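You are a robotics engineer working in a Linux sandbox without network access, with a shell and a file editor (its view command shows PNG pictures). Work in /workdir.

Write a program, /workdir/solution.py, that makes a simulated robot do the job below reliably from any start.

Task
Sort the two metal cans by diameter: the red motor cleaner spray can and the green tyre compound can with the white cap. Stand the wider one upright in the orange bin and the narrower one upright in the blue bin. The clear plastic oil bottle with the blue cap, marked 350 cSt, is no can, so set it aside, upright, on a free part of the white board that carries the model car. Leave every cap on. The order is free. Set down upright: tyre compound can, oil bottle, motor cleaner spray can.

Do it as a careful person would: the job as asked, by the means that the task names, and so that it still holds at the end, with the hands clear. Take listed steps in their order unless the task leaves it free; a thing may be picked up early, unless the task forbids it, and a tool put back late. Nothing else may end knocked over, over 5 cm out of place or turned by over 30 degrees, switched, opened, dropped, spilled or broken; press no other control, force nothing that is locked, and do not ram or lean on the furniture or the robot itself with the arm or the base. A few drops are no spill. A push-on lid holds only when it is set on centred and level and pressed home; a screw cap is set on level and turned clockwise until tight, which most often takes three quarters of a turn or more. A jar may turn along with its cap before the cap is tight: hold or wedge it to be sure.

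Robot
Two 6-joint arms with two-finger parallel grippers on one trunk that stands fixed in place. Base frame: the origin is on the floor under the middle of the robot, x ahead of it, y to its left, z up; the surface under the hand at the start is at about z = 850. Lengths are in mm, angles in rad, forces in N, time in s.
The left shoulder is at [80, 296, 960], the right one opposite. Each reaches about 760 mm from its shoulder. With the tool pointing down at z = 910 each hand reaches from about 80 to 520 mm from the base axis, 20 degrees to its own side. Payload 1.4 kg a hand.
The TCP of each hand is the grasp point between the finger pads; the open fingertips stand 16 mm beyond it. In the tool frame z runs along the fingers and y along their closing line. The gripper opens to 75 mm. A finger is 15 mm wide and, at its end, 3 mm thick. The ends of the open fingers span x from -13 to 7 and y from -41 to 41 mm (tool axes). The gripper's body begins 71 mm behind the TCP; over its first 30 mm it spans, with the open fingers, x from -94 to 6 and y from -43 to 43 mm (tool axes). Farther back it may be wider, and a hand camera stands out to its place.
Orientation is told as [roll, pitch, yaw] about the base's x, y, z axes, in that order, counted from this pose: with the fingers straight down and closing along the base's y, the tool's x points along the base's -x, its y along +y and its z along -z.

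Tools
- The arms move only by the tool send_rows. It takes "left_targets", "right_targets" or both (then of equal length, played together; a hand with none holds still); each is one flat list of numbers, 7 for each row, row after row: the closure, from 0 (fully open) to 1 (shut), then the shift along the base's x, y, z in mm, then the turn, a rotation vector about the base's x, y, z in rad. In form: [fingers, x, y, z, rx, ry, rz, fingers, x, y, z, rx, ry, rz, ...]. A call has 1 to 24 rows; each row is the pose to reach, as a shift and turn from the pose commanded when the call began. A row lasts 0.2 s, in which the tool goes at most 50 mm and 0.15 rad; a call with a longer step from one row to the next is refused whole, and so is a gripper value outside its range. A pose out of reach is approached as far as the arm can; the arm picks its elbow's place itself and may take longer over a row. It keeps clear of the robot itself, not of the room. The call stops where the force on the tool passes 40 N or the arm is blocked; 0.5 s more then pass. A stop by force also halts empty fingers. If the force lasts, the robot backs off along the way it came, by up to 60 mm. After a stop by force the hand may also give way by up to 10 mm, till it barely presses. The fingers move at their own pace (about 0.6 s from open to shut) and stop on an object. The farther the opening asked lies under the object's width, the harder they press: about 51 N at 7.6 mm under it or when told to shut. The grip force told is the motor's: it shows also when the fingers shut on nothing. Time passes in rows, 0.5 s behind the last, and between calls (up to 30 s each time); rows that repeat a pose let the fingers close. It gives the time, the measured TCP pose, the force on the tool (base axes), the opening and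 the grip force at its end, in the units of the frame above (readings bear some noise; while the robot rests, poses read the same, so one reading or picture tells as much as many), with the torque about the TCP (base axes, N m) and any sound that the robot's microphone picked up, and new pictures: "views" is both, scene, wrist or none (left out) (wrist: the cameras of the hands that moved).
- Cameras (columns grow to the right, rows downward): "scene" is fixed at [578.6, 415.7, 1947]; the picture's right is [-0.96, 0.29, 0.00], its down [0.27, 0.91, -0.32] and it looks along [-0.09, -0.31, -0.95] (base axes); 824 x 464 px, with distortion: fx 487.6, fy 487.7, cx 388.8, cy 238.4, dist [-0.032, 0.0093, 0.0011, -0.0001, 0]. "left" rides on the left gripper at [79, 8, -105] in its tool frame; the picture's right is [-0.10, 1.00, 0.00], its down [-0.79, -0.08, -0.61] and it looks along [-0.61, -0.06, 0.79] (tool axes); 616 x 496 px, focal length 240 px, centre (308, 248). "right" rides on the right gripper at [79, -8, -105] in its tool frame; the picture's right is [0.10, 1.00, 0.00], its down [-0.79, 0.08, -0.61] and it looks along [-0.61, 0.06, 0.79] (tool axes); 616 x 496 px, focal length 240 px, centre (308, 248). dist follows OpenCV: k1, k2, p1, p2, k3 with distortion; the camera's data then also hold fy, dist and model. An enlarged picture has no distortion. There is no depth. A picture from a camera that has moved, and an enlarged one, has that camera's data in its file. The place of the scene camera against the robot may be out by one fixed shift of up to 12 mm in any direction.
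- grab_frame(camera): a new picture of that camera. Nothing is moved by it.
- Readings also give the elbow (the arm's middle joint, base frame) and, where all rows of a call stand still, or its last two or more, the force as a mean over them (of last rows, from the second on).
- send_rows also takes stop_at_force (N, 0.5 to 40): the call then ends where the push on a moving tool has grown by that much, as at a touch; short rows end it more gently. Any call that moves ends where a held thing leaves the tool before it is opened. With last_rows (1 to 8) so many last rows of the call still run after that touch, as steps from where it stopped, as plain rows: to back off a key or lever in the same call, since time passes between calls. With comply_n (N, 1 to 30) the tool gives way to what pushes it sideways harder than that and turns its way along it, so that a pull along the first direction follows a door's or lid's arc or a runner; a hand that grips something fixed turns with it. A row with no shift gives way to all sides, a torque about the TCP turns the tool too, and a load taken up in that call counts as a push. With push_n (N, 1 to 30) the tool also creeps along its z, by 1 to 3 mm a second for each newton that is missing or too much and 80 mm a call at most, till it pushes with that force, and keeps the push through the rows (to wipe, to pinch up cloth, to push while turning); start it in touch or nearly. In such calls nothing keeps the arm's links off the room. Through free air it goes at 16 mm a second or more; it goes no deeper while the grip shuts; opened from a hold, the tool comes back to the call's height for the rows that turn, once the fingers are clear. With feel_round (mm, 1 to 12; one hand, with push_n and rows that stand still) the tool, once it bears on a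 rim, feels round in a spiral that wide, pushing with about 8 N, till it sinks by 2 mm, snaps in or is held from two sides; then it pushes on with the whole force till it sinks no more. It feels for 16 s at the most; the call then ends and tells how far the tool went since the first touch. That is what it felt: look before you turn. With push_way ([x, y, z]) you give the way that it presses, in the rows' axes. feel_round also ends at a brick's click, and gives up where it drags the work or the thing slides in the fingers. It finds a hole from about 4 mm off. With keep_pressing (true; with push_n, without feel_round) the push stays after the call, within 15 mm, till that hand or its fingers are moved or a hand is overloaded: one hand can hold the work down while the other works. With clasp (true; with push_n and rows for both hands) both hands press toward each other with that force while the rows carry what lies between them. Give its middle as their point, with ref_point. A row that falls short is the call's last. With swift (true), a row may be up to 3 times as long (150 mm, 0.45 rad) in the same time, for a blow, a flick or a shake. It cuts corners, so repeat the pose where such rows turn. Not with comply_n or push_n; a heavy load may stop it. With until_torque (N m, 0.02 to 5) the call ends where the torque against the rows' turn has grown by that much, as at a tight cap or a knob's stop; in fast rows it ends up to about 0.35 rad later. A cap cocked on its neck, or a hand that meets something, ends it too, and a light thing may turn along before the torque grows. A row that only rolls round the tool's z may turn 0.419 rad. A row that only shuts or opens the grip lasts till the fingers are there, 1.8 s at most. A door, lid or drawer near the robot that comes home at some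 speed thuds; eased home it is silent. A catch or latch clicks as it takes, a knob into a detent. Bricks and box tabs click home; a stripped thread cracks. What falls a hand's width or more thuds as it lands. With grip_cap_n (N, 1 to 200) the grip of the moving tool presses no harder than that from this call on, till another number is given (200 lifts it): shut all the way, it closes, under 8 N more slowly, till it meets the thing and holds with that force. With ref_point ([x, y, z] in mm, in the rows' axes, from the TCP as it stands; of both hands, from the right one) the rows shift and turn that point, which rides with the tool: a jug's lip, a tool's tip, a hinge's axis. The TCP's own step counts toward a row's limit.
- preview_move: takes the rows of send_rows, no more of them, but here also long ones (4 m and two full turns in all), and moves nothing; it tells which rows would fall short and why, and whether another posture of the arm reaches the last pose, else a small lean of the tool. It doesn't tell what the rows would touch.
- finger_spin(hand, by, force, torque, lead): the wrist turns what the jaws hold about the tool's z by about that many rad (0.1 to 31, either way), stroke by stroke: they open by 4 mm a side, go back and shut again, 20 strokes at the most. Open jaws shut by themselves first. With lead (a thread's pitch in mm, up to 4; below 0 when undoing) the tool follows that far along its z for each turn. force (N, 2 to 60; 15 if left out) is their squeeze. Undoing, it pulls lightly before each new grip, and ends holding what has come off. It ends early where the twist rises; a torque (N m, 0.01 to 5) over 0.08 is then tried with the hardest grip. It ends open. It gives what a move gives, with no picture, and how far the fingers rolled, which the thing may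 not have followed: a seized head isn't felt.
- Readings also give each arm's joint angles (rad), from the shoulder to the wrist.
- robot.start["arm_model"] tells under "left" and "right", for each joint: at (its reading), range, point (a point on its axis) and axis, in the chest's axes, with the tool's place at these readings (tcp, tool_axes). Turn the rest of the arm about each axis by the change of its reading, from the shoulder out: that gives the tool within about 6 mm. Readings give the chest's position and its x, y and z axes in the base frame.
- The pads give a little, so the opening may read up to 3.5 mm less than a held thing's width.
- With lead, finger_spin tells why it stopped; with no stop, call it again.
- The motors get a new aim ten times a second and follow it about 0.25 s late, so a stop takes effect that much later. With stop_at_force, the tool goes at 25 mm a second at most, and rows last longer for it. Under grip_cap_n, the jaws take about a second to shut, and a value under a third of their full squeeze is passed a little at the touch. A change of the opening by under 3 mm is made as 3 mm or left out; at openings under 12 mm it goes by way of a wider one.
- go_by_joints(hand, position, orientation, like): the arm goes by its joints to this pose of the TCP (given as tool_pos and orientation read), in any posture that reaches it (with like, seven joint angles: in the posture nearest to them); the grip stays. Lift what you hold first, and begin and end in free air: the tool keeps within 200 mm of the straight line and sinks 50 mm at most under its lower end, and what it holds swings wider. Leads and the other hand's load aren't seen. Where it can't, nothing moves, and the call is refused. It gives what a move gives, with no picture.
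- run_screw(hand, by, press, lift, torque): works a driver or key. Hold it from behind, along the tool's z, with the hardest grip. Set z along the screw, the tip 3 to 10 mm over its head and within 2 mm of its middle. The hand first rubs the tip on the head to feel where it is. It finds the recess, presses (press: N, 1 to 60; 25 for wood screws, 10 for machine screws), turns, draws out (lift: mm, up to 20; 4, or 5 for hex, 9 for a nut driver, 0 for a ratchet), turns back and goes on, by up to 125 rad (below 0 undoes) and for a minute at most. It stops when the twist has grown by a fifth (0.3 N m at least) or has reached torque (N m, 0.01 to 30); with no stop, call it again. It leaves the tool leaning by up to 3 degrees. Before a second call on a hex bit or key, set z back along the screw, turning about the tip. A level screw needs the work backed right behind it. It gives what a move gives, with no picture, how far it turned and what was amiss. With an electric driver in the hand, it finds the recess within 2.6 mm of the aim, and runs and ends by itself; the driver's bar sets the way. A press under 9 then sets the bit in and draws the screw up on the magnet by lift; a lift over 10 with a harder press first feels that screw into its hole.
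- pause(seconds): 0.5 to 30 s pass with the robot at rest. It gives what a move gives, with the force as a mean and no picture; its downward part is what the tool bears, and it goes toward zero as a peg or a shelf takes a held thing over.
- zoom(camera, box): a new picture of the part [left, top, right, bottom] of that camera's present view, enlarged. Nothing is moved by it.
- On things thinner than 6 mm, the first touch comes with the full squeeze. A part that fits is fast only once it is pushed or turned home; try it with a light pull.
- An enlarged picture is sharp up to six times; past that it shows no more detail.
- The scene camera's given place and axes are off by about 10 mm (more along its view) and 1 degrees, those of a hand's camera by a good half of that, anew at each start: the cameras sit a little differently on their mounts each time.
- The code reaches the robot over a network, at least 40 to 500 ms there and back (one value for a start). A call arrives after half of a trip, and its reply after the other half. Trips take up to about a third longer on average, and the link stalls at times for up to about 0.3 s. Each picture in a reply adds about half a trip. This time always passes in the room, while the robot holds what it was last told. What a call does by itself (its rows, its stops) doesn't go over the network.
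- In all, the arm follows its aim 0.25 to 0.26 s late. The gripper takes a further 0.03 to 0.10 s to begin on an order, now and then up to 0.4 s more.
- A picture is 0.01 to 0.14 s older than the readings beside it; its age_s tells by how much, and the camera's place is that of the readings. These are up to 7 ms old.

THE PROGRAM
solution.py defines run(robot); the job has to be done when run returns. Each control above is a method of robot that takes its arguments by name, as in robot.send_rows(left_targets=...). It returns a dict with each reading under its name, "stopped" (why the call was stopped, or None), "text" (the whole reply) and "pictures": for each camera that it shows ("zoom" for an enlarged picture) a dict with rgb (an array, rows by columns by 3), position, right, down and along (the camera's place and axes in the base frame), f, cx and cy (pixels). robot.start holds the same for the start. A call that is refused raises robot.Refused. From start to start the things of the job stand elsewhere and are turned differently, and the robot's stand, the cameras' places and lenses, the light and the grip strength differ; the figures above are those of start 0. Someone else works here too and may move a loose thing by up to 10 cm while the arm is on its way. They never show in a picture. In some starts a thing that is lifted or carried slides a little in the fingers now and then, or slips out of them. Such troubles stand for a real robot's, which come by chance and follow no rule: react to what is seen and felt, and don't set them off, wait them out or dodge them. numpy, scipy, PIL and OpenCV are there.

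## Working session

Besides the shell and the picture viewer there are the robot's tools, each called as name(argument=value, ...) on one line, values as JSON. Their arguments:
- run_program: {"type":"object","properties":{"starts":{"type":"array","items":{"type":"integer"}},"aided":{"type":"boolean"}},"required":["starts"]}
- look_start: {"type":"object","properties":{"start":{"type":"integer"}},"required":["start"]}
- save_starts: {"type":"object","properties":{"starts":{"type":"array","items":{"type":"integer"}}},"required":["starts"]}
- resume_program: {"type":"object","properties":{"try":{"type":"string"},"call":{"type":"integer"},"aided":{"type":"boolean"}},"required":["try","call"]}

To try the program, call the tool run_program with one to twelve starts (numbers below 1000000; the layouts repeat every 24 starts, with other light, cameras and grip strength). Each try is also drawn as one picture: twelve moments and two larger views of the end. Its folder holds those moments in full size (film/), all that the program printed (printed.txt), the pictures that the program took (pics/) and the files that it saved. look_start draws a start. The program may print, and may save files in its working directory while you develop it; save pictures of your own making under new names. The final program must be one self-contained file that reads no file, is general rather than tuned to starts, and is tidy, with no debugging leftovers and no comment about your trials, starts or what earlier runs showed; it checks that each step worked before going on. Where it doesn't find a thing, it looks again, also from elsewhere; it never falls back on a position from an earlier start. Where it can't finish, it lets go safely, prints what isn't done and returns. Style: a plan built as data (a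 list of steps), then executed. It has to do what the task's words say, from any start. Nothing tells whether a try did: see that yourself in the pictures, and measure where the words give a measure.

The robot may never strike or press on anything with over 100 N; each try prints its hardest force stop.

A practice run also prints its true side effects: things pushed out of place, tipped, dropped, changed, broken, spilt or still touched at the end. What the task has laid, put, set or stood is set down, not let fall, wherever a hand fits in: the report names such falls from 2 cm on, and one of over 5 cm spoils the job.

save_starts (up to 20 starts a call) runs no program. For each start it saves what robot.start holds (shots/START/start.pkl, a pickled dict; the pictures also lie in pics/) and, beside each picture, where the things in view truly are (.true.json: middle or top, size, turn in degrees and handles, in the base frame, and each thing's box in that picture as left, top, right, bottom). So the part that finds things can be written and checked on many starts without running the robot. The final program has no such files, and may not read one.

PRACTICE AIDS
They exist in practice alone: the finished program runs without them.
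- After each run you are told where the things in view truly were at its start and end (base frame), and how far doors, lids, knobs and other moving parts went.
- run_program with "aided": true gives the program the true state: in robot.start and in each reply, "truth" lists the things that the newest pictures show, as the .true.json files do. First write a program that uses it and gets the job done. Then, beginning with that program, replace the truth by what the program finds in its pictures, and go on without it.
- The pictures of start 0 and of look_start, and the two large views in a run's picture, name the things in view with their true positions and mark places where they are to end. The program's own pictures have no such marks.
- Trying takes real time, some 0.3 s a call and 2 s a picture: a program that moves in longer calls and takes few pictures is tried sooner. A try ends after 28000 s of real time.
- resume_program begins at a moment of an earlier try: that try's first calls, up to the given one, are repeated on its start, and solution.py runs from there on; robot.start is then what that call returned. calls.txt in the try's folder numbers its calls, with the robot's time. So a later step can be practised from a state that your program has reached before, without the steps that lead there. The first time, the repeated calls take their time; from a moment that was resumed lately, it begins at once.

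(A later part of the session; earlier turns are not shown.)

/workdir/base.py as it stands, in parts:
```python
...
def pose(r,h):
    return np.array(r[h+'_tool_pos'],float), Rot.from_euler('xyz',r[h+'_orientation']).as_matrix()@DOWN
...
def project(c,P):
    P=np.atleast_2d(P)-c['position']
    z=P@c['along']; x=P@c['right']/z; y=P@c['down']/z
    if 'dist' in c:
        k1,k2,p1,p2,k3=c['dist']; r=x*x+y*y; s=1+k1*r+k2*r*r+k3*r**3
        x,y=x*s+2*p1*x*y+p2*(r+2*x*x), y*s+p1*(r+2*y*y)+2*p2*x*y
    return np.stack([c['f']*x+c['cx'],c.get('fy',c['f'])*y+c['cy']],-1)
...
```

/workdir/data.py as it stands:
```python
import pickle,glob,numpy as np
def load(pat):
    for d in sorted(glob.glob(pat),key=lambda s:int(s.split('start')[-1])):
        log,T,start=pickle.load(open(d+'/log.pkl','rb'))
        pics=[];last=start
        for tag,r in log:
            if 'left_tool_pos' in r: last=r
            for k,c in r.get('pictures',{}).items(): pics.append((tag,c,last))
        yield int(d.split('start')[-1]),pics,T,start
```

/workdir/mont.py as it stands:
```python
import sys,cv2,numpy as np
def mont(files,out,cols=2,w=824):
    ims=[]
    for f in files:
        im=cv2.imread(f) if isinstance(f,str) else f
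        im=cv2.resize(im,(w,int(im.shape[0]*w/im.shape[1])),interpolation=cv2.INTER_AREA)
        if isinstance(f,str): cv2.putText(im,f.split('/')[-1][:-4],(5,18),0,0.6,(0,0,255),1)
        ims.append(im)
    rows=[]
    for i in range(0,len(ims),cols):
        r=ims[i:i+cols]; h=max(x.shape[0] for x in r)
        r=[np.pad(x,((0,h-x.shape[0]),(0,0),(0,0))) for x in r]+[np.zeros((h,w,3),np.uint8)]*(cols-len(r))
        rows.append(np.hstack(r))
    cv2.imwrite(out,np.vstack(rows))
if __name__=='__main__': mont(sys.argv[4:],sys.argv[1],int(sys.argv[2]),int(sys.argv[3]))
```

View /workdir/v/a.png

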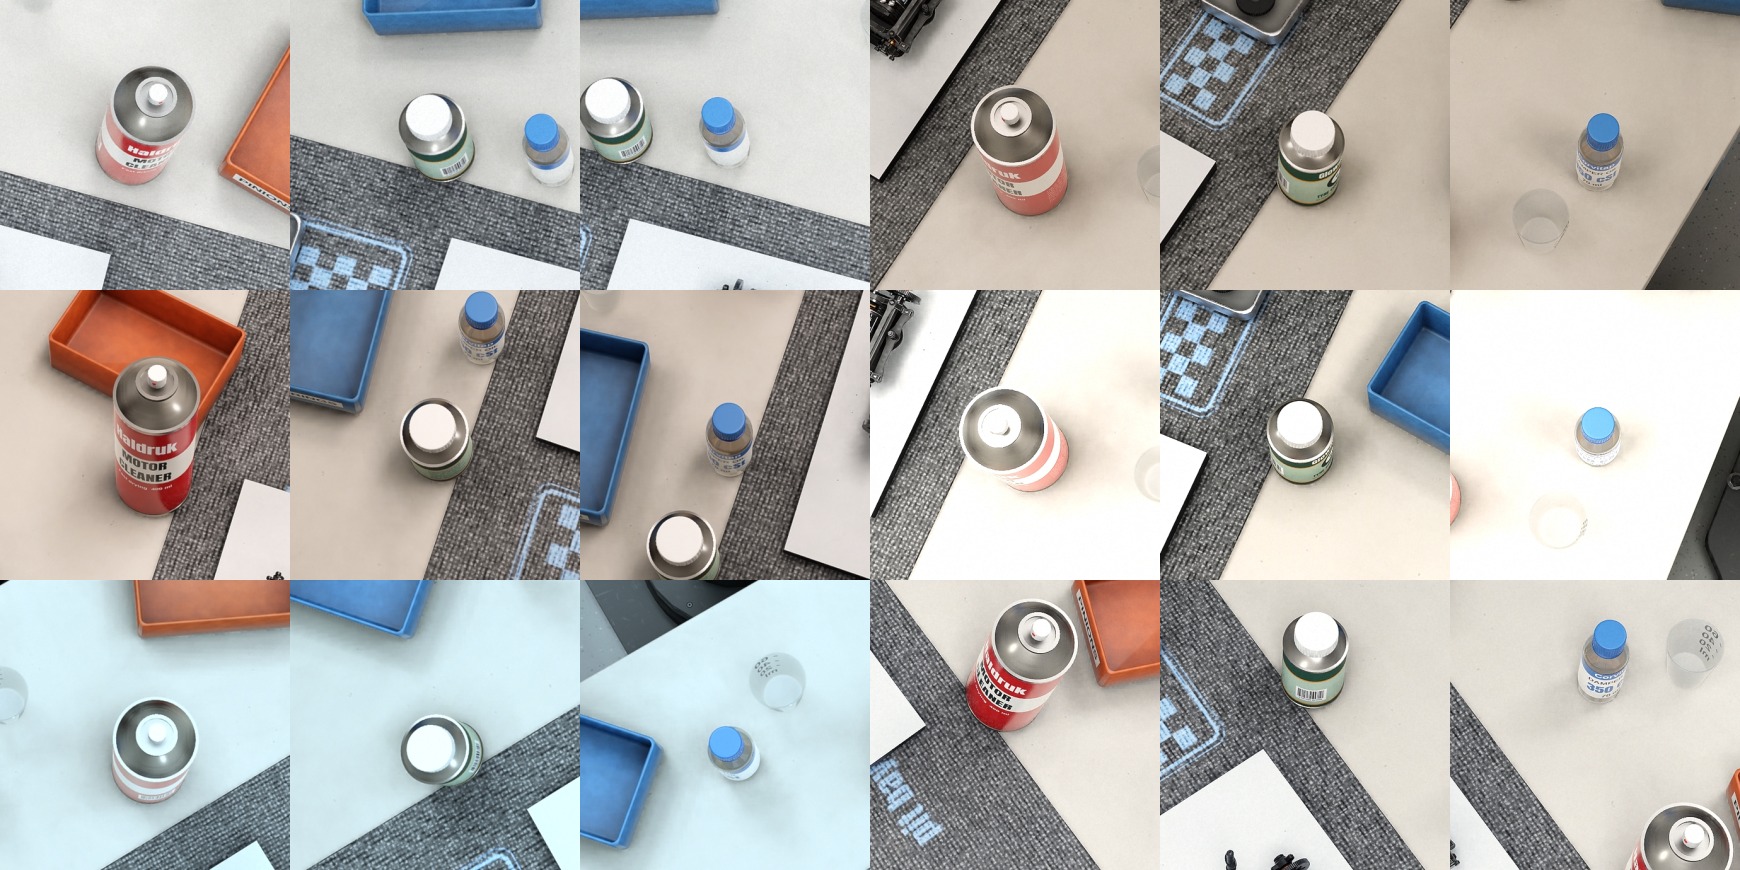

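View /workdir/v/b.png

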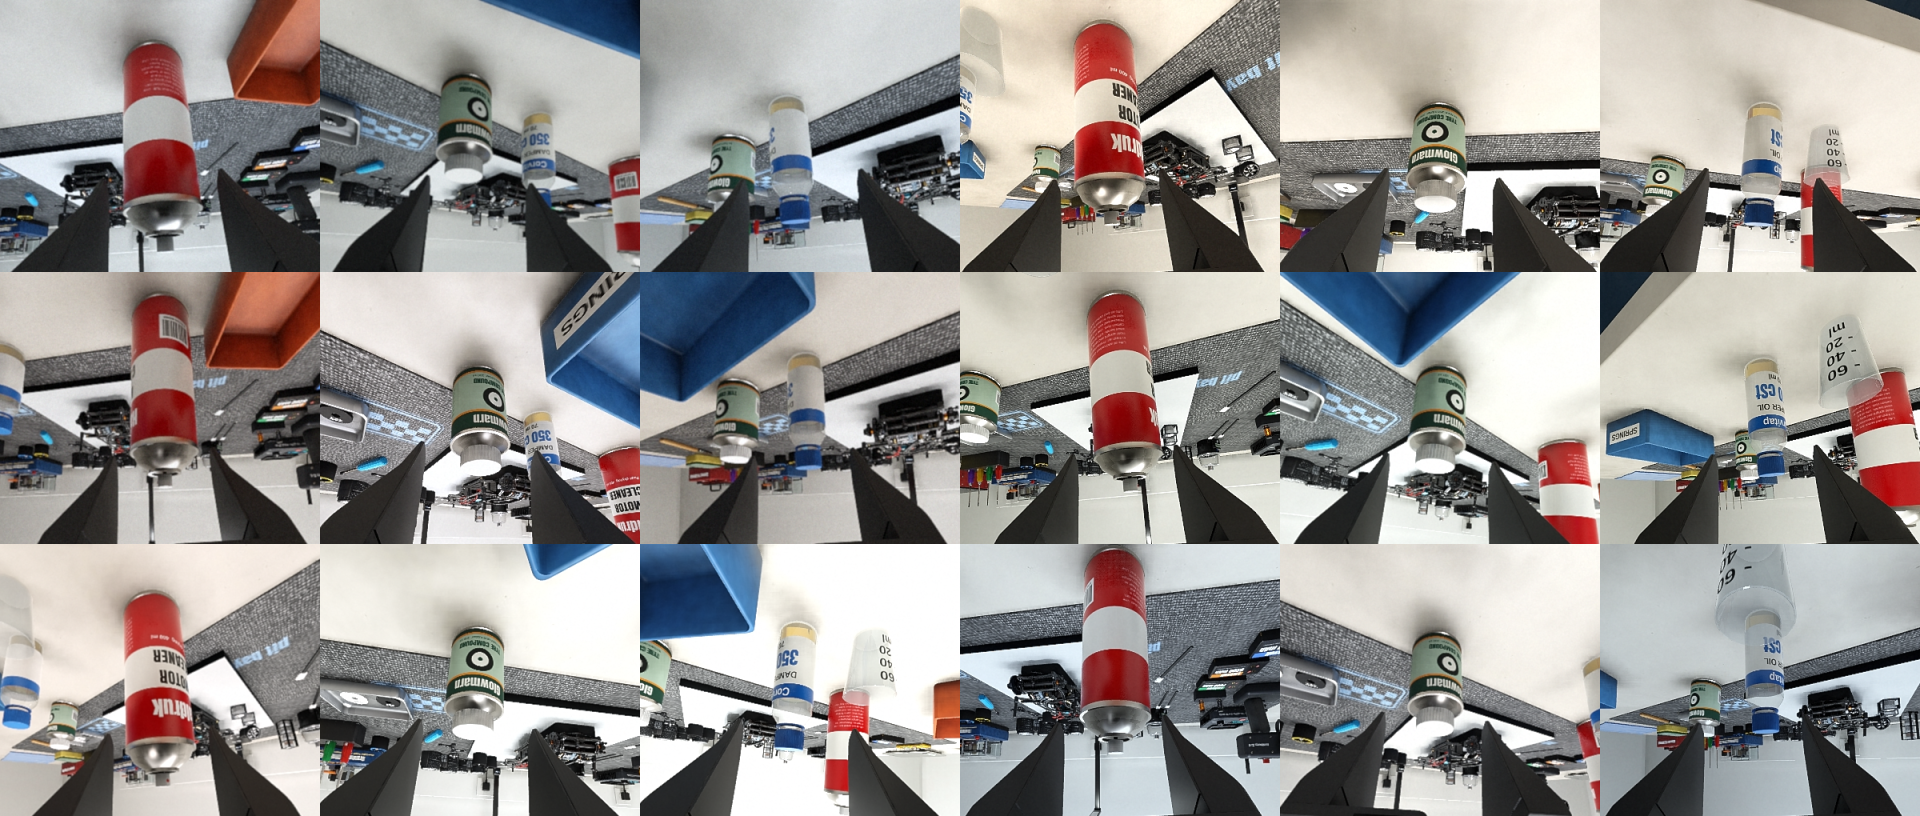

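```bash
cd /workdir; python3 - <<'E'
from data import *
from base import *
from mont import mont
import os
out=[]
for h in('left','right'):
    acc=0; n=0
    for s in sorted(os.listdir('shots')):
        st=pickle.load(open(f'shots/{s}/start.pkl','rb')); c=st['pictures'][h]
        p,R=pose(st,h)
        g=c['rgb'].mean(2); acc=acc+(g<0.42*np.percentile(g[:250],70)); n+=1
        if n<3: print(h,np.round(R.T@(c['position']-p),1),np.round(R.T@c['right'],3),np.round(R.T@c['down'],3),c['f'])
    out.append(cv2.cvtColor((255-acc/n*255).astype(np.uint8),cv2.COLOR_GRAY2BGR)[180:470,70:550])
for s,pics,T,st in load('runs/006_start14'):
    for tag,c,r in pics:
        if tag.startswith('park'):
            h=tag.split()[1]; p,R=pose(r,h); im=(255*(c['rgb'][...,::-1]/255.)**0.6).astype(np.uint8).copy()
            for sg in(-1,1):
                P=np.array([[7,sg*37.5,16],[-13,sg*37.5,16],[-94,sg*37.5,-71],[6,sg*37.5,-71]])
                cv2.polylines(im,[np.round(project(c,p+P@R.T)*16).astype(np.int32)],True,(0,255,0),1,cv2.LINE_AA,4)
            out.append(im[180:470,70:550])
mont(out,'v/a.png',2,800)
E
```

```text
left [  78.7    6.9 -104.7] [-0.096  0.995  0.001] [-0.787 -0.075 -0.613] 239.8
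left [  78.4    8.5 -104.7] [-0.1    0.995 -0.002] [-0.787 -0.08  -0.612] 239.8
right [  79.1   -7.6 -104.1] [0.098 0.995 0.002] [-0.786  0.079 -0.613] 239.8
right [  79.9   -7.8 -103.3] [ 0.094  0.996 -0.002] [-0.788  0.073 -0.612] 239.8
```

View /workdir/v/a.png

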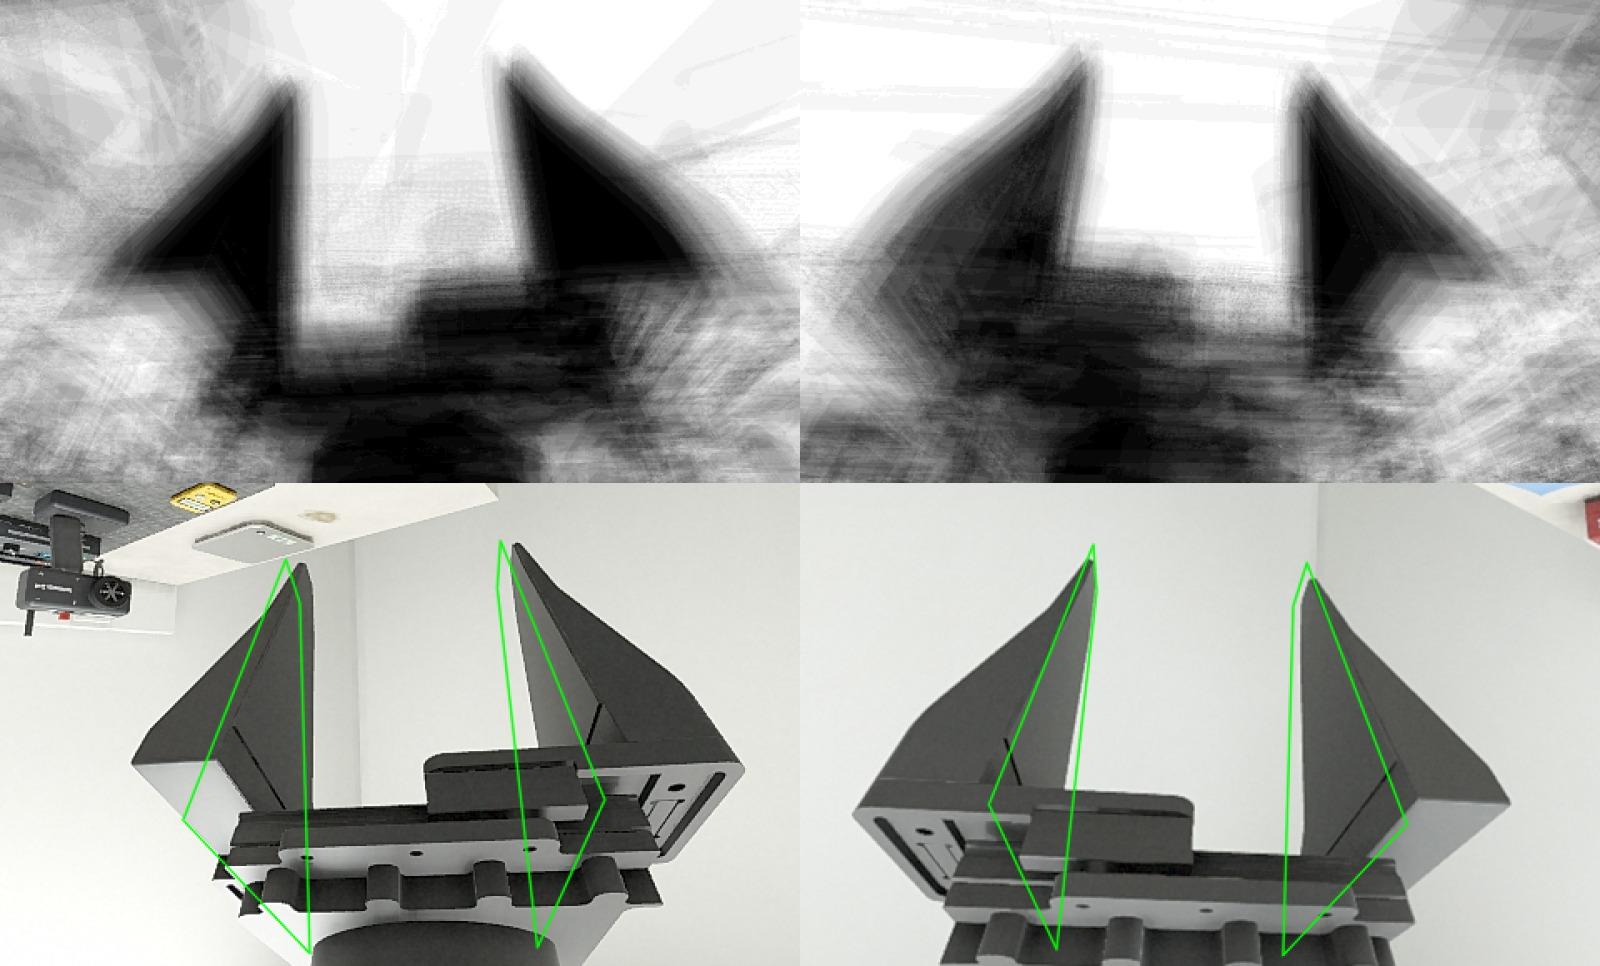

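```bash
cd /workdir; cat > p0_head.py <<'E'
"""Sort two cans into bins by diameter and stand an oil bottle on the set-up board.

The scene camera maps the bench; each grasp and each set-down is then guided by the camera of
the hand that does it. Lengths are in mm, angles in rad, poses in the robot's base frame.
"""
from dataclasses import dataclass, field

import cv2
import numpy as np
from scipy import ndimage
from scipy.spatial.transform import Rotation

TABLE = 850.0
UP = np.array([0.0, 0.0, 1.0])
DOWN = np.diag([-1.0, 1.0, -1.0])
SIDE = {"left": 1, "right": -1}


def turn(vector):
    return Rotation.from_rotvec(vector).as_matrix()


def turn_between(start, end):
    return Rotation.from_matrix(end @ start.T).as_rotvec()


def about_z(angle):
    return turn(np.multiply.outer(angle, UP))


def unit(vector):
    return vector / (np.linalg.norm(vector, axis=-1, keepdims=True) + 1e-9)


def tipping(start, end):
    """The shortest turn that takes one direction to another."""
    axis = np.cross(start, end)
    return turn(unit(axis) * np.arctan2(np.linalg.norm(axis), start @ end))


def angle_between(first, second):
    return np.arccos(np.clip(unit(first) @ unit(second), -1, 1))


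@dataclass
class Pose:
    pos: np.ndarray
    rot: np.ndarray = field(default_factory=lambda: np.eye(3))

    def __matmul__(self, other):
        return Pose(self.pos + self.rot @ other.pos, self.rot @ other.rot)

    def inverse(self):
        return Pose(-self.rot.T @ self.pos, self.rot.T)

    def apply(self, points):
        return self.pos + np.asarray(points) @ self.rot.T

    def shifted(self, shift):
        return Pose(self.pos + shift, self.rot)

    @property
    def axis(self):
        return self.rot[:, 2]


E
cat > p1_vision.py <<'E'
# ---------------------------------------------------------------- pictures and edge models

LIGHT, RED, ORANGE, BLUE, GREEN, YELLOW = range(6)
CONTRAST = np.array([0.2, 0.2, 0.15, 0.15, 0.06, 0.1])


class View:
    """A picture as white-balanced colour channels, with its camera."""

    def __init__(self, picture, correction=None):
        self.data = picture
        axes = np.column_stack([picture[name] for name in ("right", "down", "along")])
        self.camera = Pose(np.array(picture["position"], float), axes)
        if correction is not None:
            self.camera = correction @ self.camera
        rgb = cv2.GaussianBlur(picture["rgb"].astype(np.float32), (0, 0), 0.7)
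        pixels = rgb[::4, ::4].reshape(-1, 3)
        plain = pixels[(pixels.min(1) > 50) & (pixels.max(1) < 248) & (np.ptp(pixels, axis=1) < 0.3 * pixels.max(1))]
        if len(plain) > 50:
            cast = np.median(plain / plain.sum(1, keepdims=True), axis=0)
            rgb = np.minimum(rgb * (cast.max() / cast), 255)
        r, g, b = np.moveaxis(rgb / np.percentile(rgb.mean(2), 85), 2, 0)
        self.channels = np.maximum(0, np.stack([
            (r + g + b) / 3, r - g - 3 * np.maximum(g - b, 0), np.minimum(r - g, 2 * (g - b)),
            b - r, np.minimum(g - r, 2 * (g - b)), np.minimum(r, g) - b]))
        self.size = np.array(rgb.shape[1::-1])

    def project(self, points):
        local = (points - self.camera.pos) @ self.camera.rot
        depth = np.maximum(local[..., 2], 1.0)
        x, y = local[..., 0] / depth, local[..., 1] / depth
        if "dist" in self.data:
            k1, k2, p1, p2, k3 = self.data["dist"]
            rr = np.minimum(x * x + y * y, 2.0)
            scale = 1 + rr * (k1 + rr * (k2 + rr * k3))
            x, y = (x * scale + 2 * p1 * x * y + p2 * (rr + 2 * x * x),
                    y * scale + 2 * p2 * x * y + p1 * (rr + 2 * y * y))
        focal = self.data["f"]
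        return np.stack([focal * x + self.data["cx"], self.data.get("fy", focal) * y + self.data["cy"]], -1) - 0.5

    def contains(self, pixels):
        return ((pixels > 2) & (pixels < self.size - 3)).all(-1)

    def sample(self, channel, pixels):
        index = np.stack(np.broadcast_arrays(channel, pixels[..., 1], pixels[..., 0]))
        return ndimage.map_coordinates(self.channels, index, order=1, mode="nearest")

    def pixels_per_mm(self, point):
        return self.data["f"] / np.linalg.norm(point - self.camera.pos)


def vectors(x, y, z):
    return np.stack(np.broadcast_arrays(x, y, z), -1).astype(np.float32)


class Round:
    """A body of revolution, standing on its origin, described by the edges that it shows.

    sides: (z0, z1, radius, channel), stretches of the outline that have this colour inside
    bands: (z, radius, channel, sign), rings where the colour begins (+1) or ends (-1) going up
    discs: (z, radius, channel, sign), circles seen from above with more (+1) or less (-1) inside
    """

    def __init__(self, radius, height, sides, bands, discs):
        self.radius, self.height = radius, height
        rows = []
        for z0, z1, r, channel in sides:
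            rows += [(z, r, 0, s, -1, 0, channel) for z in np.linspace(z0, z1, 3 + int((z1 - z0) / 5)) for s in (-1, 1)]
        for z, r, channel, sign in bands:
            rows += [(z, r, 0, s, 0, sign, channel) for s in np.linspace(-0.75, 0.75, 9)]
        for z, r, channel, sign in discs:
            rows += [(z, r, a, 0, -sign, 0, channel) for a in np.linspace(0.1, 6.1, 24)]
        self.rows = np.array(rows, np.float32)
        self.channel = self.rows[:, 6].astype(int)

    def edges(self, eyes, pick=slice(None)):
        """Points, directions toward more colour, tangents and visibility, seen from each eye."""
        z, r, fixed, share, outward, upward, _ = self.rows[pick].T
        away = np.hypot(eyes[:, :1], eyes[:, 1:2]) + 1e-3
        angle = np.arctan2(eyes[:, 1:2], eyes[:, :1]) + fixed + share * np.arccos(np.minimum(r / away, 1))
        cos, sin = np.cos(angle), np.sin(angle)
        side, disc = np.abs(share) == 1, fixed > 0
        slope = np.arctan2(away, eyes[:, 2:] - z)
        tangents = vectors(-sin * ~side, cos * ~side, side)
        seen = np.where(disc, slope < 0.7, slope > 0.3)
        return vectors(r * cos, r * sin, z), vectors(outward * cos, outward * sin, upward), tangents, seen


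class Box:
    """An open box of one colour, its length along y, described by its outline."""

    def __init__(self, width, length, height, channel):
        self.half, self.height = np.array([width, length]) / 2, height
        self.radius = np.hypot(*self.half)
        rows = []
        for a, b in ((1, 0), (-1, 0), (0, 1), (0, -1)):
            reach = self.half[1 if a else 0] - 10
            for t in np.linspace(-reach, reach, int(reach / 3)):
                rows.append((a * self.half[0] + abs(b) * t, b * self.half[1] + abs(a) * t, a, b))
        self.rows = np.array(rows, np.float32)
        self.channel = np.full(len(rows), channel)

    def edges(self, eyes, pick=slice(None)):
        x, y, a, b = self.rows[pick].T
        facing = (eyes[:, :1] - x) * a + (eyes[:, 1:2] - y) * b > 0
        points = vectors(x, y, np.where(facing, 1.0, self.height))
        ones = np.ones(facing.shape, bool)
        return points, vectors(-a * ones, -b, 0), vectors(-b * ones, a, 0), ones


class Fingers:
    """The outline of the open fingers near their tips, in the tool frame: dark on a lighter ground."""

    INNER = ((-10.0, 37.5, 13.0), (-50.0, 37.5, -25.0))
    OUTER = ((6.0, 41.5, 11.0), (6.0, 55.0, -35.0))

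    def __init__(self):
        rows = []
        for s in (-1, 1):
            for (start, end), sign in ((self.INNER, -s), (self.OUTER, s)):
                start, end = np.array(start) * [1, s, 1], np.array(end) * [1, s, 1]
                rows += [(point, (0, sign, 0), unit(end - start)) for point in np.linspace(start, end, 14)]
        self.rows = np.array(rows, np.float32)
        self.channel = np.full(len(rows), LIGHT)

    def edges(self, eyes, pick=slice(None)):
        rows = np.broadcast_to(self.rows[pick], (len(eyes),) + self.rows[pick].shape)
        return rows[:, :, 0], rows[:, :, 1], rows[:, :, 2], np.ones(rows.shape[:2], bool)


def placed_edges(view, shape, positions, rotations, hidden=None, pick=slice(None)):
    """A shape's edges at many poses, in the base frame, and which of them the picture shows."""
    eyes = np.einsum("kji,kj->ki", rotations, view.camera.pos - positions)
    *local, seen = shape.edges(eyes, pick)
    points, inward, tangents = (part @ rotations.transpose(0, 2, 1) for part in local)
    points = points + positions[:, None]
    seen = seen & view.contains(view.project(points))
    if hidden is not None:
        seen &= ~hidden(points)
    return points, inward, tangents, seen


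def match(view, shape, positions, rotations, width, hidden=None, pick=slice(None)):
    """How well each pose agrees with the picture, up to 1, by the contrast across its edges."""
    channel = shape.channel[pick]
    scores = []
    for i in range(0, len(positions), 4000):
        points, inward, _, seen = placed_edges(view, shape, positions[i:i + 4000], rotations[i:i + 4000], hidden, pick)
        inside, outside = (view.sample(channel, view.project(points + s * width * inward)) for s in (1, -1))
        agreement = np.tanh((inside - outside) / CONTRAST[channel]) * seen
        scores.append(agreement.sum(1) / (seen.sum(1) + 0.08 * len(channel)))
    return np.concatenate(scores)


def search(view, shape, positions, rotations, width, count=1, hidden=None):
    """The best few poses, well apart, out of every position combined with every rotation."""
    rotations = np.reshape(rotations, (-1, 3, 3))
    positions, rotations = np.repeat(positions, len(rotations), 0), np.tile(rotations, (len(positions), 1, 1))
    if len(positions) > 6000:
        rough = match(view, shape, positions, rotations, width, hidden, slice(None, None, 5))
        keep = np.argsort(-rough)[:5000]
        positions, rotations = positions[keep], rotations[keep]
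    scores = match(view, shape, positions, rotations, width, hidden)
    found = []
    while len(found) < count and np.isfinite(scores.max()):
        best = scores.argmax()
        found.append(Pose(positions[best], rotations[best]))
        scores[np.linalg.norm(positions - positions[best], axis=1) < 30] = -np.inf
    return found


def fit(view, shape, pose, slack, hidden=None, prior=None, reaches=(6, 4, 3, 2, 1.5)):
    """Refine a pose by drawing its edges onto those of the picture; gives the pose and its score.

    slack: how far the pose may be from the prior, as three shifts and three turns.
    """
    prior = prior or pose
    stiffness = np.diag(1 / np.square(np.maximum(slack, 1e-4)))
    for reach in reaches:
        points, inward, tangents, seen = (
            part[0] for part in placed_edges(view, shape, pose.pos[None], pose.rot[None], hidden))
        points, inward, tangents, channel = points[seen], inward[seen], tangents[seen], shape.channel[seen]
        if len(points) < 8:
            return pose, 0.0
        pixels = view.project(points)
        normals = unit(view.project(points + tangents) - pixels)[:, ::-1] * [1, -1]
        normals *= np.sign(((view.project(points + inward) - pixels) * normals).sum(1))[:, None]
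        span = max(2.0, reach * view.pixels_per_mm(points.mean(0)))
        steps = np.linspace(-span, span, 41)
        lines = pixels[:, None] + steps[:, None] * normals[:, None]
        rise = (view.sample(channel[:, None], lines + 1.2 * normals[:, None])
                - view.sample(channel[:, None], lines - 1.2 * normals[:, None]))
        best = (rise * (1 - 0.4 * (steps / span) ** 2)).argmax(1)
        strength = np.clip(rise[np.arange(len(best)), best] / (0.6 * CONTRAST[channel]), 0, 1) ** 2
        strength *= (best > 0) & (best < len(steps) - 1)
        by_shift = np.stack([((view.project(points + e) - pixels) * normals).sum(1) for e in np.eye(3)], 1)
        jacobian = np.hstack([by_shift, np.cross(points - pose.pos, by_shift)])
        offset = np.r_[pose.pos - prior.pos, turn_between(prior.rot, pose.rot)]
        change = np.zeros(6)
        for tolerance in (span, span / 2, span / 4, span / 4):
            weights = strength / (1 + ((steps[best] - jacobian @ change) / max(tolerance, 0.7)) ** 2) ** 2 / 2
            change = np.linalg.solve((jacobian.T * weights) @ jacobian + stiffness,
                                     (jacobian.T * weights) @ steps[best] - stiffness @ offset)
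        pose = Pose(pose.pos + change[:3], turn(change[3:]) @ pose.rot)
    width = max(2.0, 2 / view.pixels_per_mm(pose.pos))
    return pose, match(view, shape, pose.pos[None], pose.rot[None], width, hidden)[0]


def grid(low, high, step):
    """Points between two corners, at most one step apart."""
    axes = [np.linspace(a, b, 1 + int(np.ceil((b - a) / step))) for a, b in zip(low, high)]
    return np.stack(np.meshgrid(*axes), -1).reshape(-1, 3)


SPRAY_CAN = Round(33, 193, sides=[(8, 64, 32.5, RED), (114, 150, 32.5, RED)],
                  bands=[(4, 32.5, RED, 1), (68, 32.5, RED, -1), (110, 32.5, RED, 1), (154, 32.5, RED, -1)],
                  discs=[(159, 30, LIGHT, -1), (177, 16.5, LIGHT, 1)])
TYRE_CAN = Round(26, 94, sides=[(12, 46, 25.5, GREEN), (54, 62, 25.5, GREEN)],
                 bands=[(3, 25.5, GREEN, 1), (48, 25.5, YELLOW, 1), (51, 25.5, LIGHT, -1), (66, 25.5, GREEN, -1)],
                 discs=[(94, 17.5, LIGHT, 1), (69, 24, LIGHT, -1)])
OIL_BOTTLE = Round(18.5, 113, sides=[(4, 11, 17.5, YELLOW), (58, 68, 18.5, BLUE), (99, 110, 13, BLUE)],
                   bands=[(13, 18.5, YELLOW, -1), (56, 18.5, BLUE, 1), (70, 18.5, BLUE, -1), (97, 13, BLUE, 1)],
                   discs=[(113, 13, BLUE, 1)])
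ORANGE_BIN = Box(95, 150, 50, ORANGE)
BLUE_BIN = Box(95, 150, 50, BLUE)


E
cat > dev.py <<'E'
import sys,os,pickle,glob
exec(open('/workdir/p0_head.py').read()+open('/workdir/p1_vision.py').read())
from mont import mont
from data import load
np.set_printoptions(precision=1,suppress=True,linewidth=200)
def tool(r,h): return Pose(np.array(r[h+'_tool_pos'],float), Rotation.from_euler('xyz',r[h+'_orientation']).as_matrix()@DOWN)
COL=[(0,255,0),(255,255,0),(255,255,0),(0,255,255),(255,0,255),(255,0,0)]
def draw(view,items,S=3,pad=25,size=None):
    im=cv2.resize(view.data['rgb'][...,::-1],None,fx=S,fy=S,interpolation=cv2.INTER_CUBIC); al=[]
    for shape,pose in items:
        P,_,_,seen=(x[0] for x in placed_edges(view,shape,pose.pos[None],pose.rot[None]))
        uv=(view.project(P[seen])+0.5)*S-0.5; al.append(uv)
        for q,ch in zip(uv,shape.channel[seen]): cv2.circle(im,tuple(np.round(q*16).astype(int)),20,COL[ch],-1,cv2.LINE_AA,4)
    al=np.vstack(al)
    if pad is None or not len(al): return im
    c=(al.min(0)+al.max(0))/2; w=np.ptp(al,axis=0).max()/2+pad*S
    return cv2.getRectSubPix(im,(int(2*w),int(2*w)),tuple(float(x) for x in c))
def residuals(view,shape,pose,span=3):
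    P,N,T,seen=(x[0] for x in placed_edges(view,shape,pose.pos[None],pose.rot[None]))
    px=view.project(P); n=unit(view.project(P+T)-px)[:,::-1]*[1,-1]
    g=((view.project(P+N)-px)*n).sum(1); n*=np.sign(g)[:,None]; g=np.abs(g)+1e-6
    st=np.linspace(-span,span,61); L=px[:,None]+(st[None,:,None]*g[:,None,None])*n[:,None]
    rise=view.sample(shape.channel[:,None],L+1.2*n[:,None])-view.sample(shape.channel[:,None],L-1.2*n[:,None])
    b=rise.argmax(1); s=rise.max(1)/CONTRAST[shape.channel]
    return np.where(seen&(s>0.3),st[b],np.nan), np.where(seen,s,np.nan)
SH={'motor cleaner can':SPRAY_CAN,'tyre compound can':TYRE_CAN,'damper oil bottle':OIL_BOTTLE}
E
cat > t1.py <<'E'
from dev import *
ims=[];res=[]
F=Fingers()
for s,pics,T,st in load('runs/006_*'):
    for tag,c,r in pics:
        if tag.startswith('park'):
            h=tag.split()[1]; v=View(c); t=tool(r,h)
            p=search(v,F,t.pos+grid([-12]*3,[12]*3,2),t.rot,2)[0]
            p,sc=fit(v,F,p,[8]*3+[.003]*3,prior=t)
            d=t.inverse()@p; print(s,h,d.pos,np.degrees(Rotation.from_matrix(d.rot).as_rotvec()),round(sc,2))
            res.append(residuals(v,F,p)[0]); ims.append(draw(v,[(F,p)],pad=10)[150:-150])
print(np.nanmedian(res,0).reshape(4,-1)); print(np.nanstd(res,0).reshape(4,-1))
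mont(ims[:4],'v/a.png',2,700)
E
python3 t1.py
```

```text
1 left [  8.2   2.5 -17.7] [-0. -0.  0.] 0.86
1 right [-0.8  0.4 -6.1] [-0. -0.  0.] 0.89
3 left [ 2.7 -6.4 -8.7] [-0. -0.  0.] 0.86
3 right [  8.9   2.8 -12.4] [-0. -0. -0.] 0.82
7 left [-6.1  3.6 -2.7] [ 0. -0. -0.] 0.89
7 right [  8.8  -0.7 -15.2] [ 0. -0. -0.] 0.83
14 left [-2.8  5.6 -4. ] [ 0. -0. -0.] 0.88
14 right [ -2.2   0.9 -12.1] [-0. -0. -0.] 0.87
16 left [ -6.3   0.4 -10.8] [ 0. -0. -0.] 0.87
16 right [  5.3  -1.8 -16.9] [-0. -0. -0.] 0.86
20 left [ 3.1 -5.1 -7.9] [ 0. -0. -0.] 0.87
20 right [ 2.6 -2.2 -4. ] [ 0. -0. -0.] 0.87
[[ 0.9  0.9  0.8  0.5  0.2  0.  -0.2 -0.5 -0.9 -1.1 -1.4 -1.7 -2.  -2.3]
 [ 0.4  0.  -0.5 -1.  -1.2 -0.9 -0.5 -0.1  0.3  0.7  1.1  1.6  2.   2.5]
 [ 1.1  1.   0.9  0.5  0.3 -0.  -0.2 -0.5 -0.8 -1.2 -1.5 -1.8 -1.9 -2.5]
 [ 0.4 -0.1 -0.4 -0.9 -1.1 -0.8 -0.4 -0.   0.4  0.8  1.1  1.5  2.   2.4]]
[[0.4 0.3 0.3 0.3 0.3 0.2 0.2 0.3 0.3 0.2 0.2 0.2 0.2 0.3]
 [0.2 0.2 0.1 0.1 0.2 0.2 0.2 0.2 0.3 0.3 0.3 0.3 0.4 0.4]
 [0.2 0.2 0.2 0.2 0.1 0.1 0.1 0.2 0.3 0.2 0.2 0.3 0.3 0.3]
 [0.2 0.2 0.9 0.2 0.6 0.3 0.2 0.3 0.3 0.4 0.4 0.4 0.4 0.4]]
```

View /workdir/v/a.png

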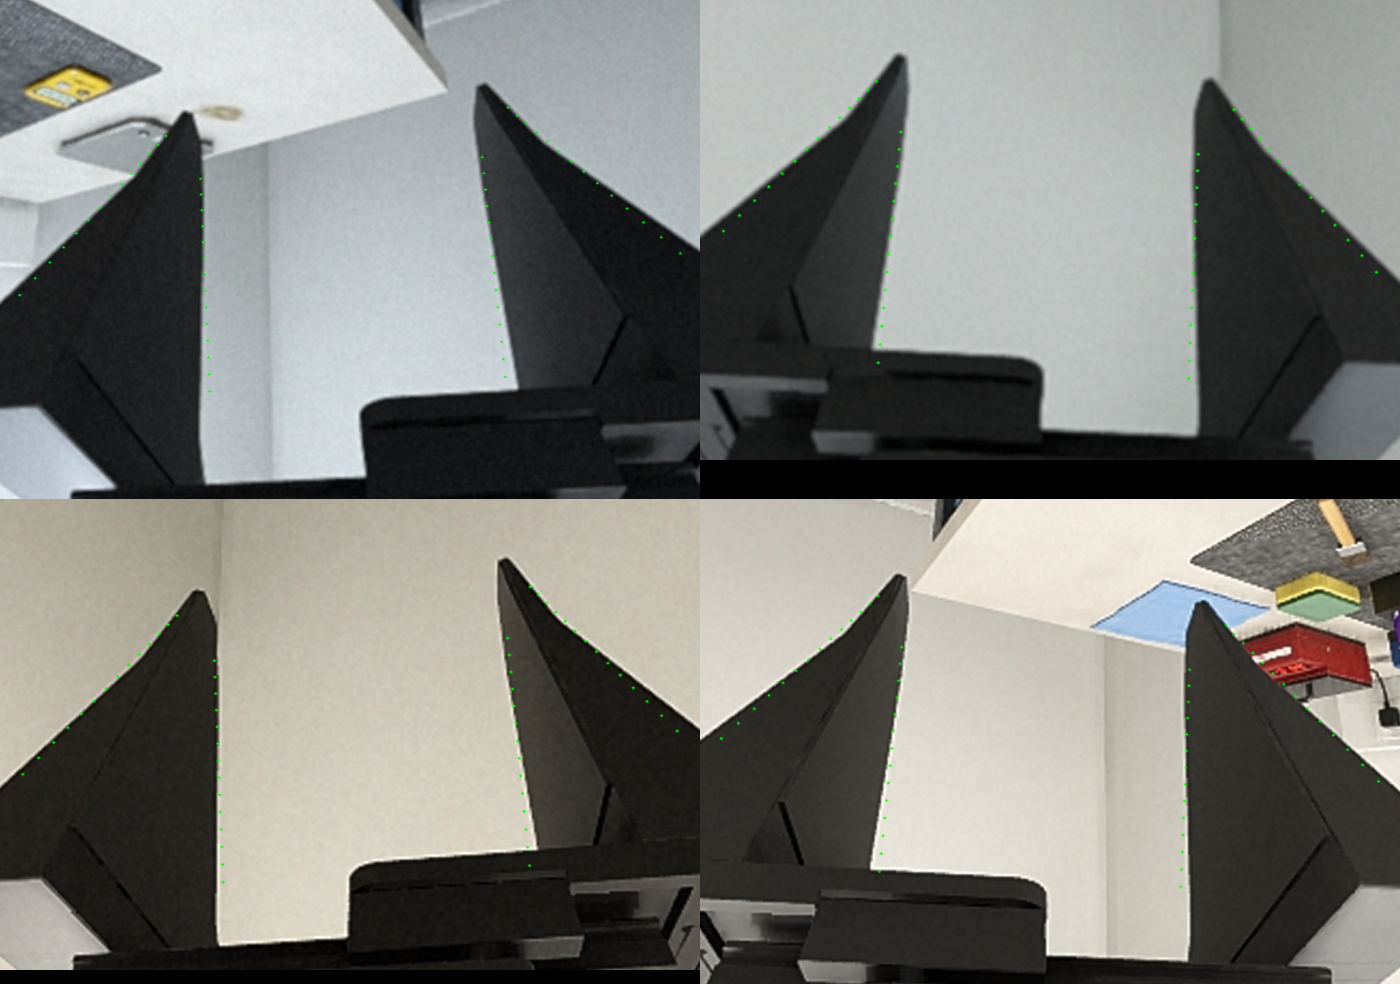

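```bash
cd /workdir; python3 - <<'E'
s=open('p1_vision.py').read()
a=s.index('    INNER = ((-10.0'); b=s.index('        self.rows = np.array(rows, np.float32)\n        self.channel = np.full(len(rows), LIGHT)')
s=s[:a]+'''    LINES = (((-8.0, 36.6, 9.0), (-42.0, 39.2, -28.0), -1),
             ((6.0, 40.7, 12.0), (6.0, 42.0, -4.0), 1),
             ((6.0, 43.0, -8.0), (6.0, 56.0, -42.0), 1))

    def __init__(self):
        rows = []
        for s in (-1, 1):
            for start, end, outward in self.LINES:
                start, end = np.array(start) * [1, s, 1], np.array(end) * [1, s, 1]
                rows += [(point, (0, s * outward, 0), unit(end - start)) for point in np.linspace(start, end, 10)]
'''+s[b:]
open('p1_vision.py','w').write(s)
E
cat > t1.py <<'E'
from dev import *
V=[]
for s,pics,T,st in load('runs/006_*'):
    for tag,c,r in pics:
        if tag.startswith('park'): V.append((View(c),tool(r,tag.split()[1])))
for s in os.listdir('shots'):
    st=pickle.load(open(f'shots/{s}/start.pkl','rb'))
    for h in('left','right'): V.append((View(st['pictures'][h]),tool(st,h)))
for it in range(4):
    F=Fingers(); res=[]; D=[]
    for v,t in V:
        p=search(v,F,t.pos+grid([-12]*3,[12]*3,3),t.rot,2)[0]
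        p,sc=fit(v,F,p,[8]*3+[.01]*3,prior=t)
        if sc>0.75: D.append((t.inverse()@p).pos); res.append(residuals(v,F,p)[0])
    D=np.array(D); m=np.nanmedian(res,0).reshape(2,3,10).mean(0); print(len(D),D.mean(0),D.std(0)); 
    L=[]
    for (a,b,o),r in zip(Fingers.LINES,m):
        k=np.polyfit(np.linspace(0,1,10),r,1); d=D.mean(0)*[1,0,1]
        L.append((tuple(np.round(np.array(a)+d+[0,o*k[1],0],1).tolist()),tuple(np.round(np.array(b)+d+[0,o*(k[0]+k[1]),0],1).tolist()),o))
    Fingers.LINES=L; print(L)
print(m)
E
python3 t1.py
```

```text
68 [1.5 0.2 1.3] [5.3 3.7 5.7]
[((-6.5, 36.9, 10.3), (-40.5, 38.9, -26.7), -1), ((7.5, 40.1, 13.3), (7.5, 42.8, -2.7), 1), ((7.5, 42.8, -6.7), (7.5, 56.2, -40.7), 1)]
68 [ 0.   0.2 -0.2] [5.3 3.7 5.8]
[((-6.5, 36.9, 10.1), (-40.5, 38.9, -26.9), -1), ((7.5, 40.0, 13.1), (7.5, 42.9, -2.9), 1), ((7.5, 42.9, -6.9), (7.5, 56.2, -40.9), 1)]
68 [ 0.   0.2 -0.1] [5.3 3.7 5.8]
[((-6.5, 36.9, 10.0), (-40.5, 38.9, -27.0), -1), ((7.5, 40.0, 13.0), (7.5, 42.9, -3.0), 1), ((7.5, 42.9, -7.0), (7.5, 56.3, -41.0), 1)]
68 [ 0.   0.2 -0. ] [5.3 3.7 5.7]
[((-6.5, 36.9, 10.0), (-40.5, 38.9, -27.0), -1), ((7.5, 40.0, 13.0), (7.5, 42.9, -3.0), 1), ((7.5, 42.9, -7.0), (7.5, 56.3, -41.0), 1)]
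[[-0.3 -0.   0.1  0.2  0.2  0.1  0.   0.  -0.  -0. ]
 [ 0.   0.1  0.1  0.1  0.   0.1  0.1  0.1  0.   0. ]
 [ 0.9 -0.1 -0.4 -0.3 -0.2 -0.1 -0.   0.1  0.2  0.3]]
```

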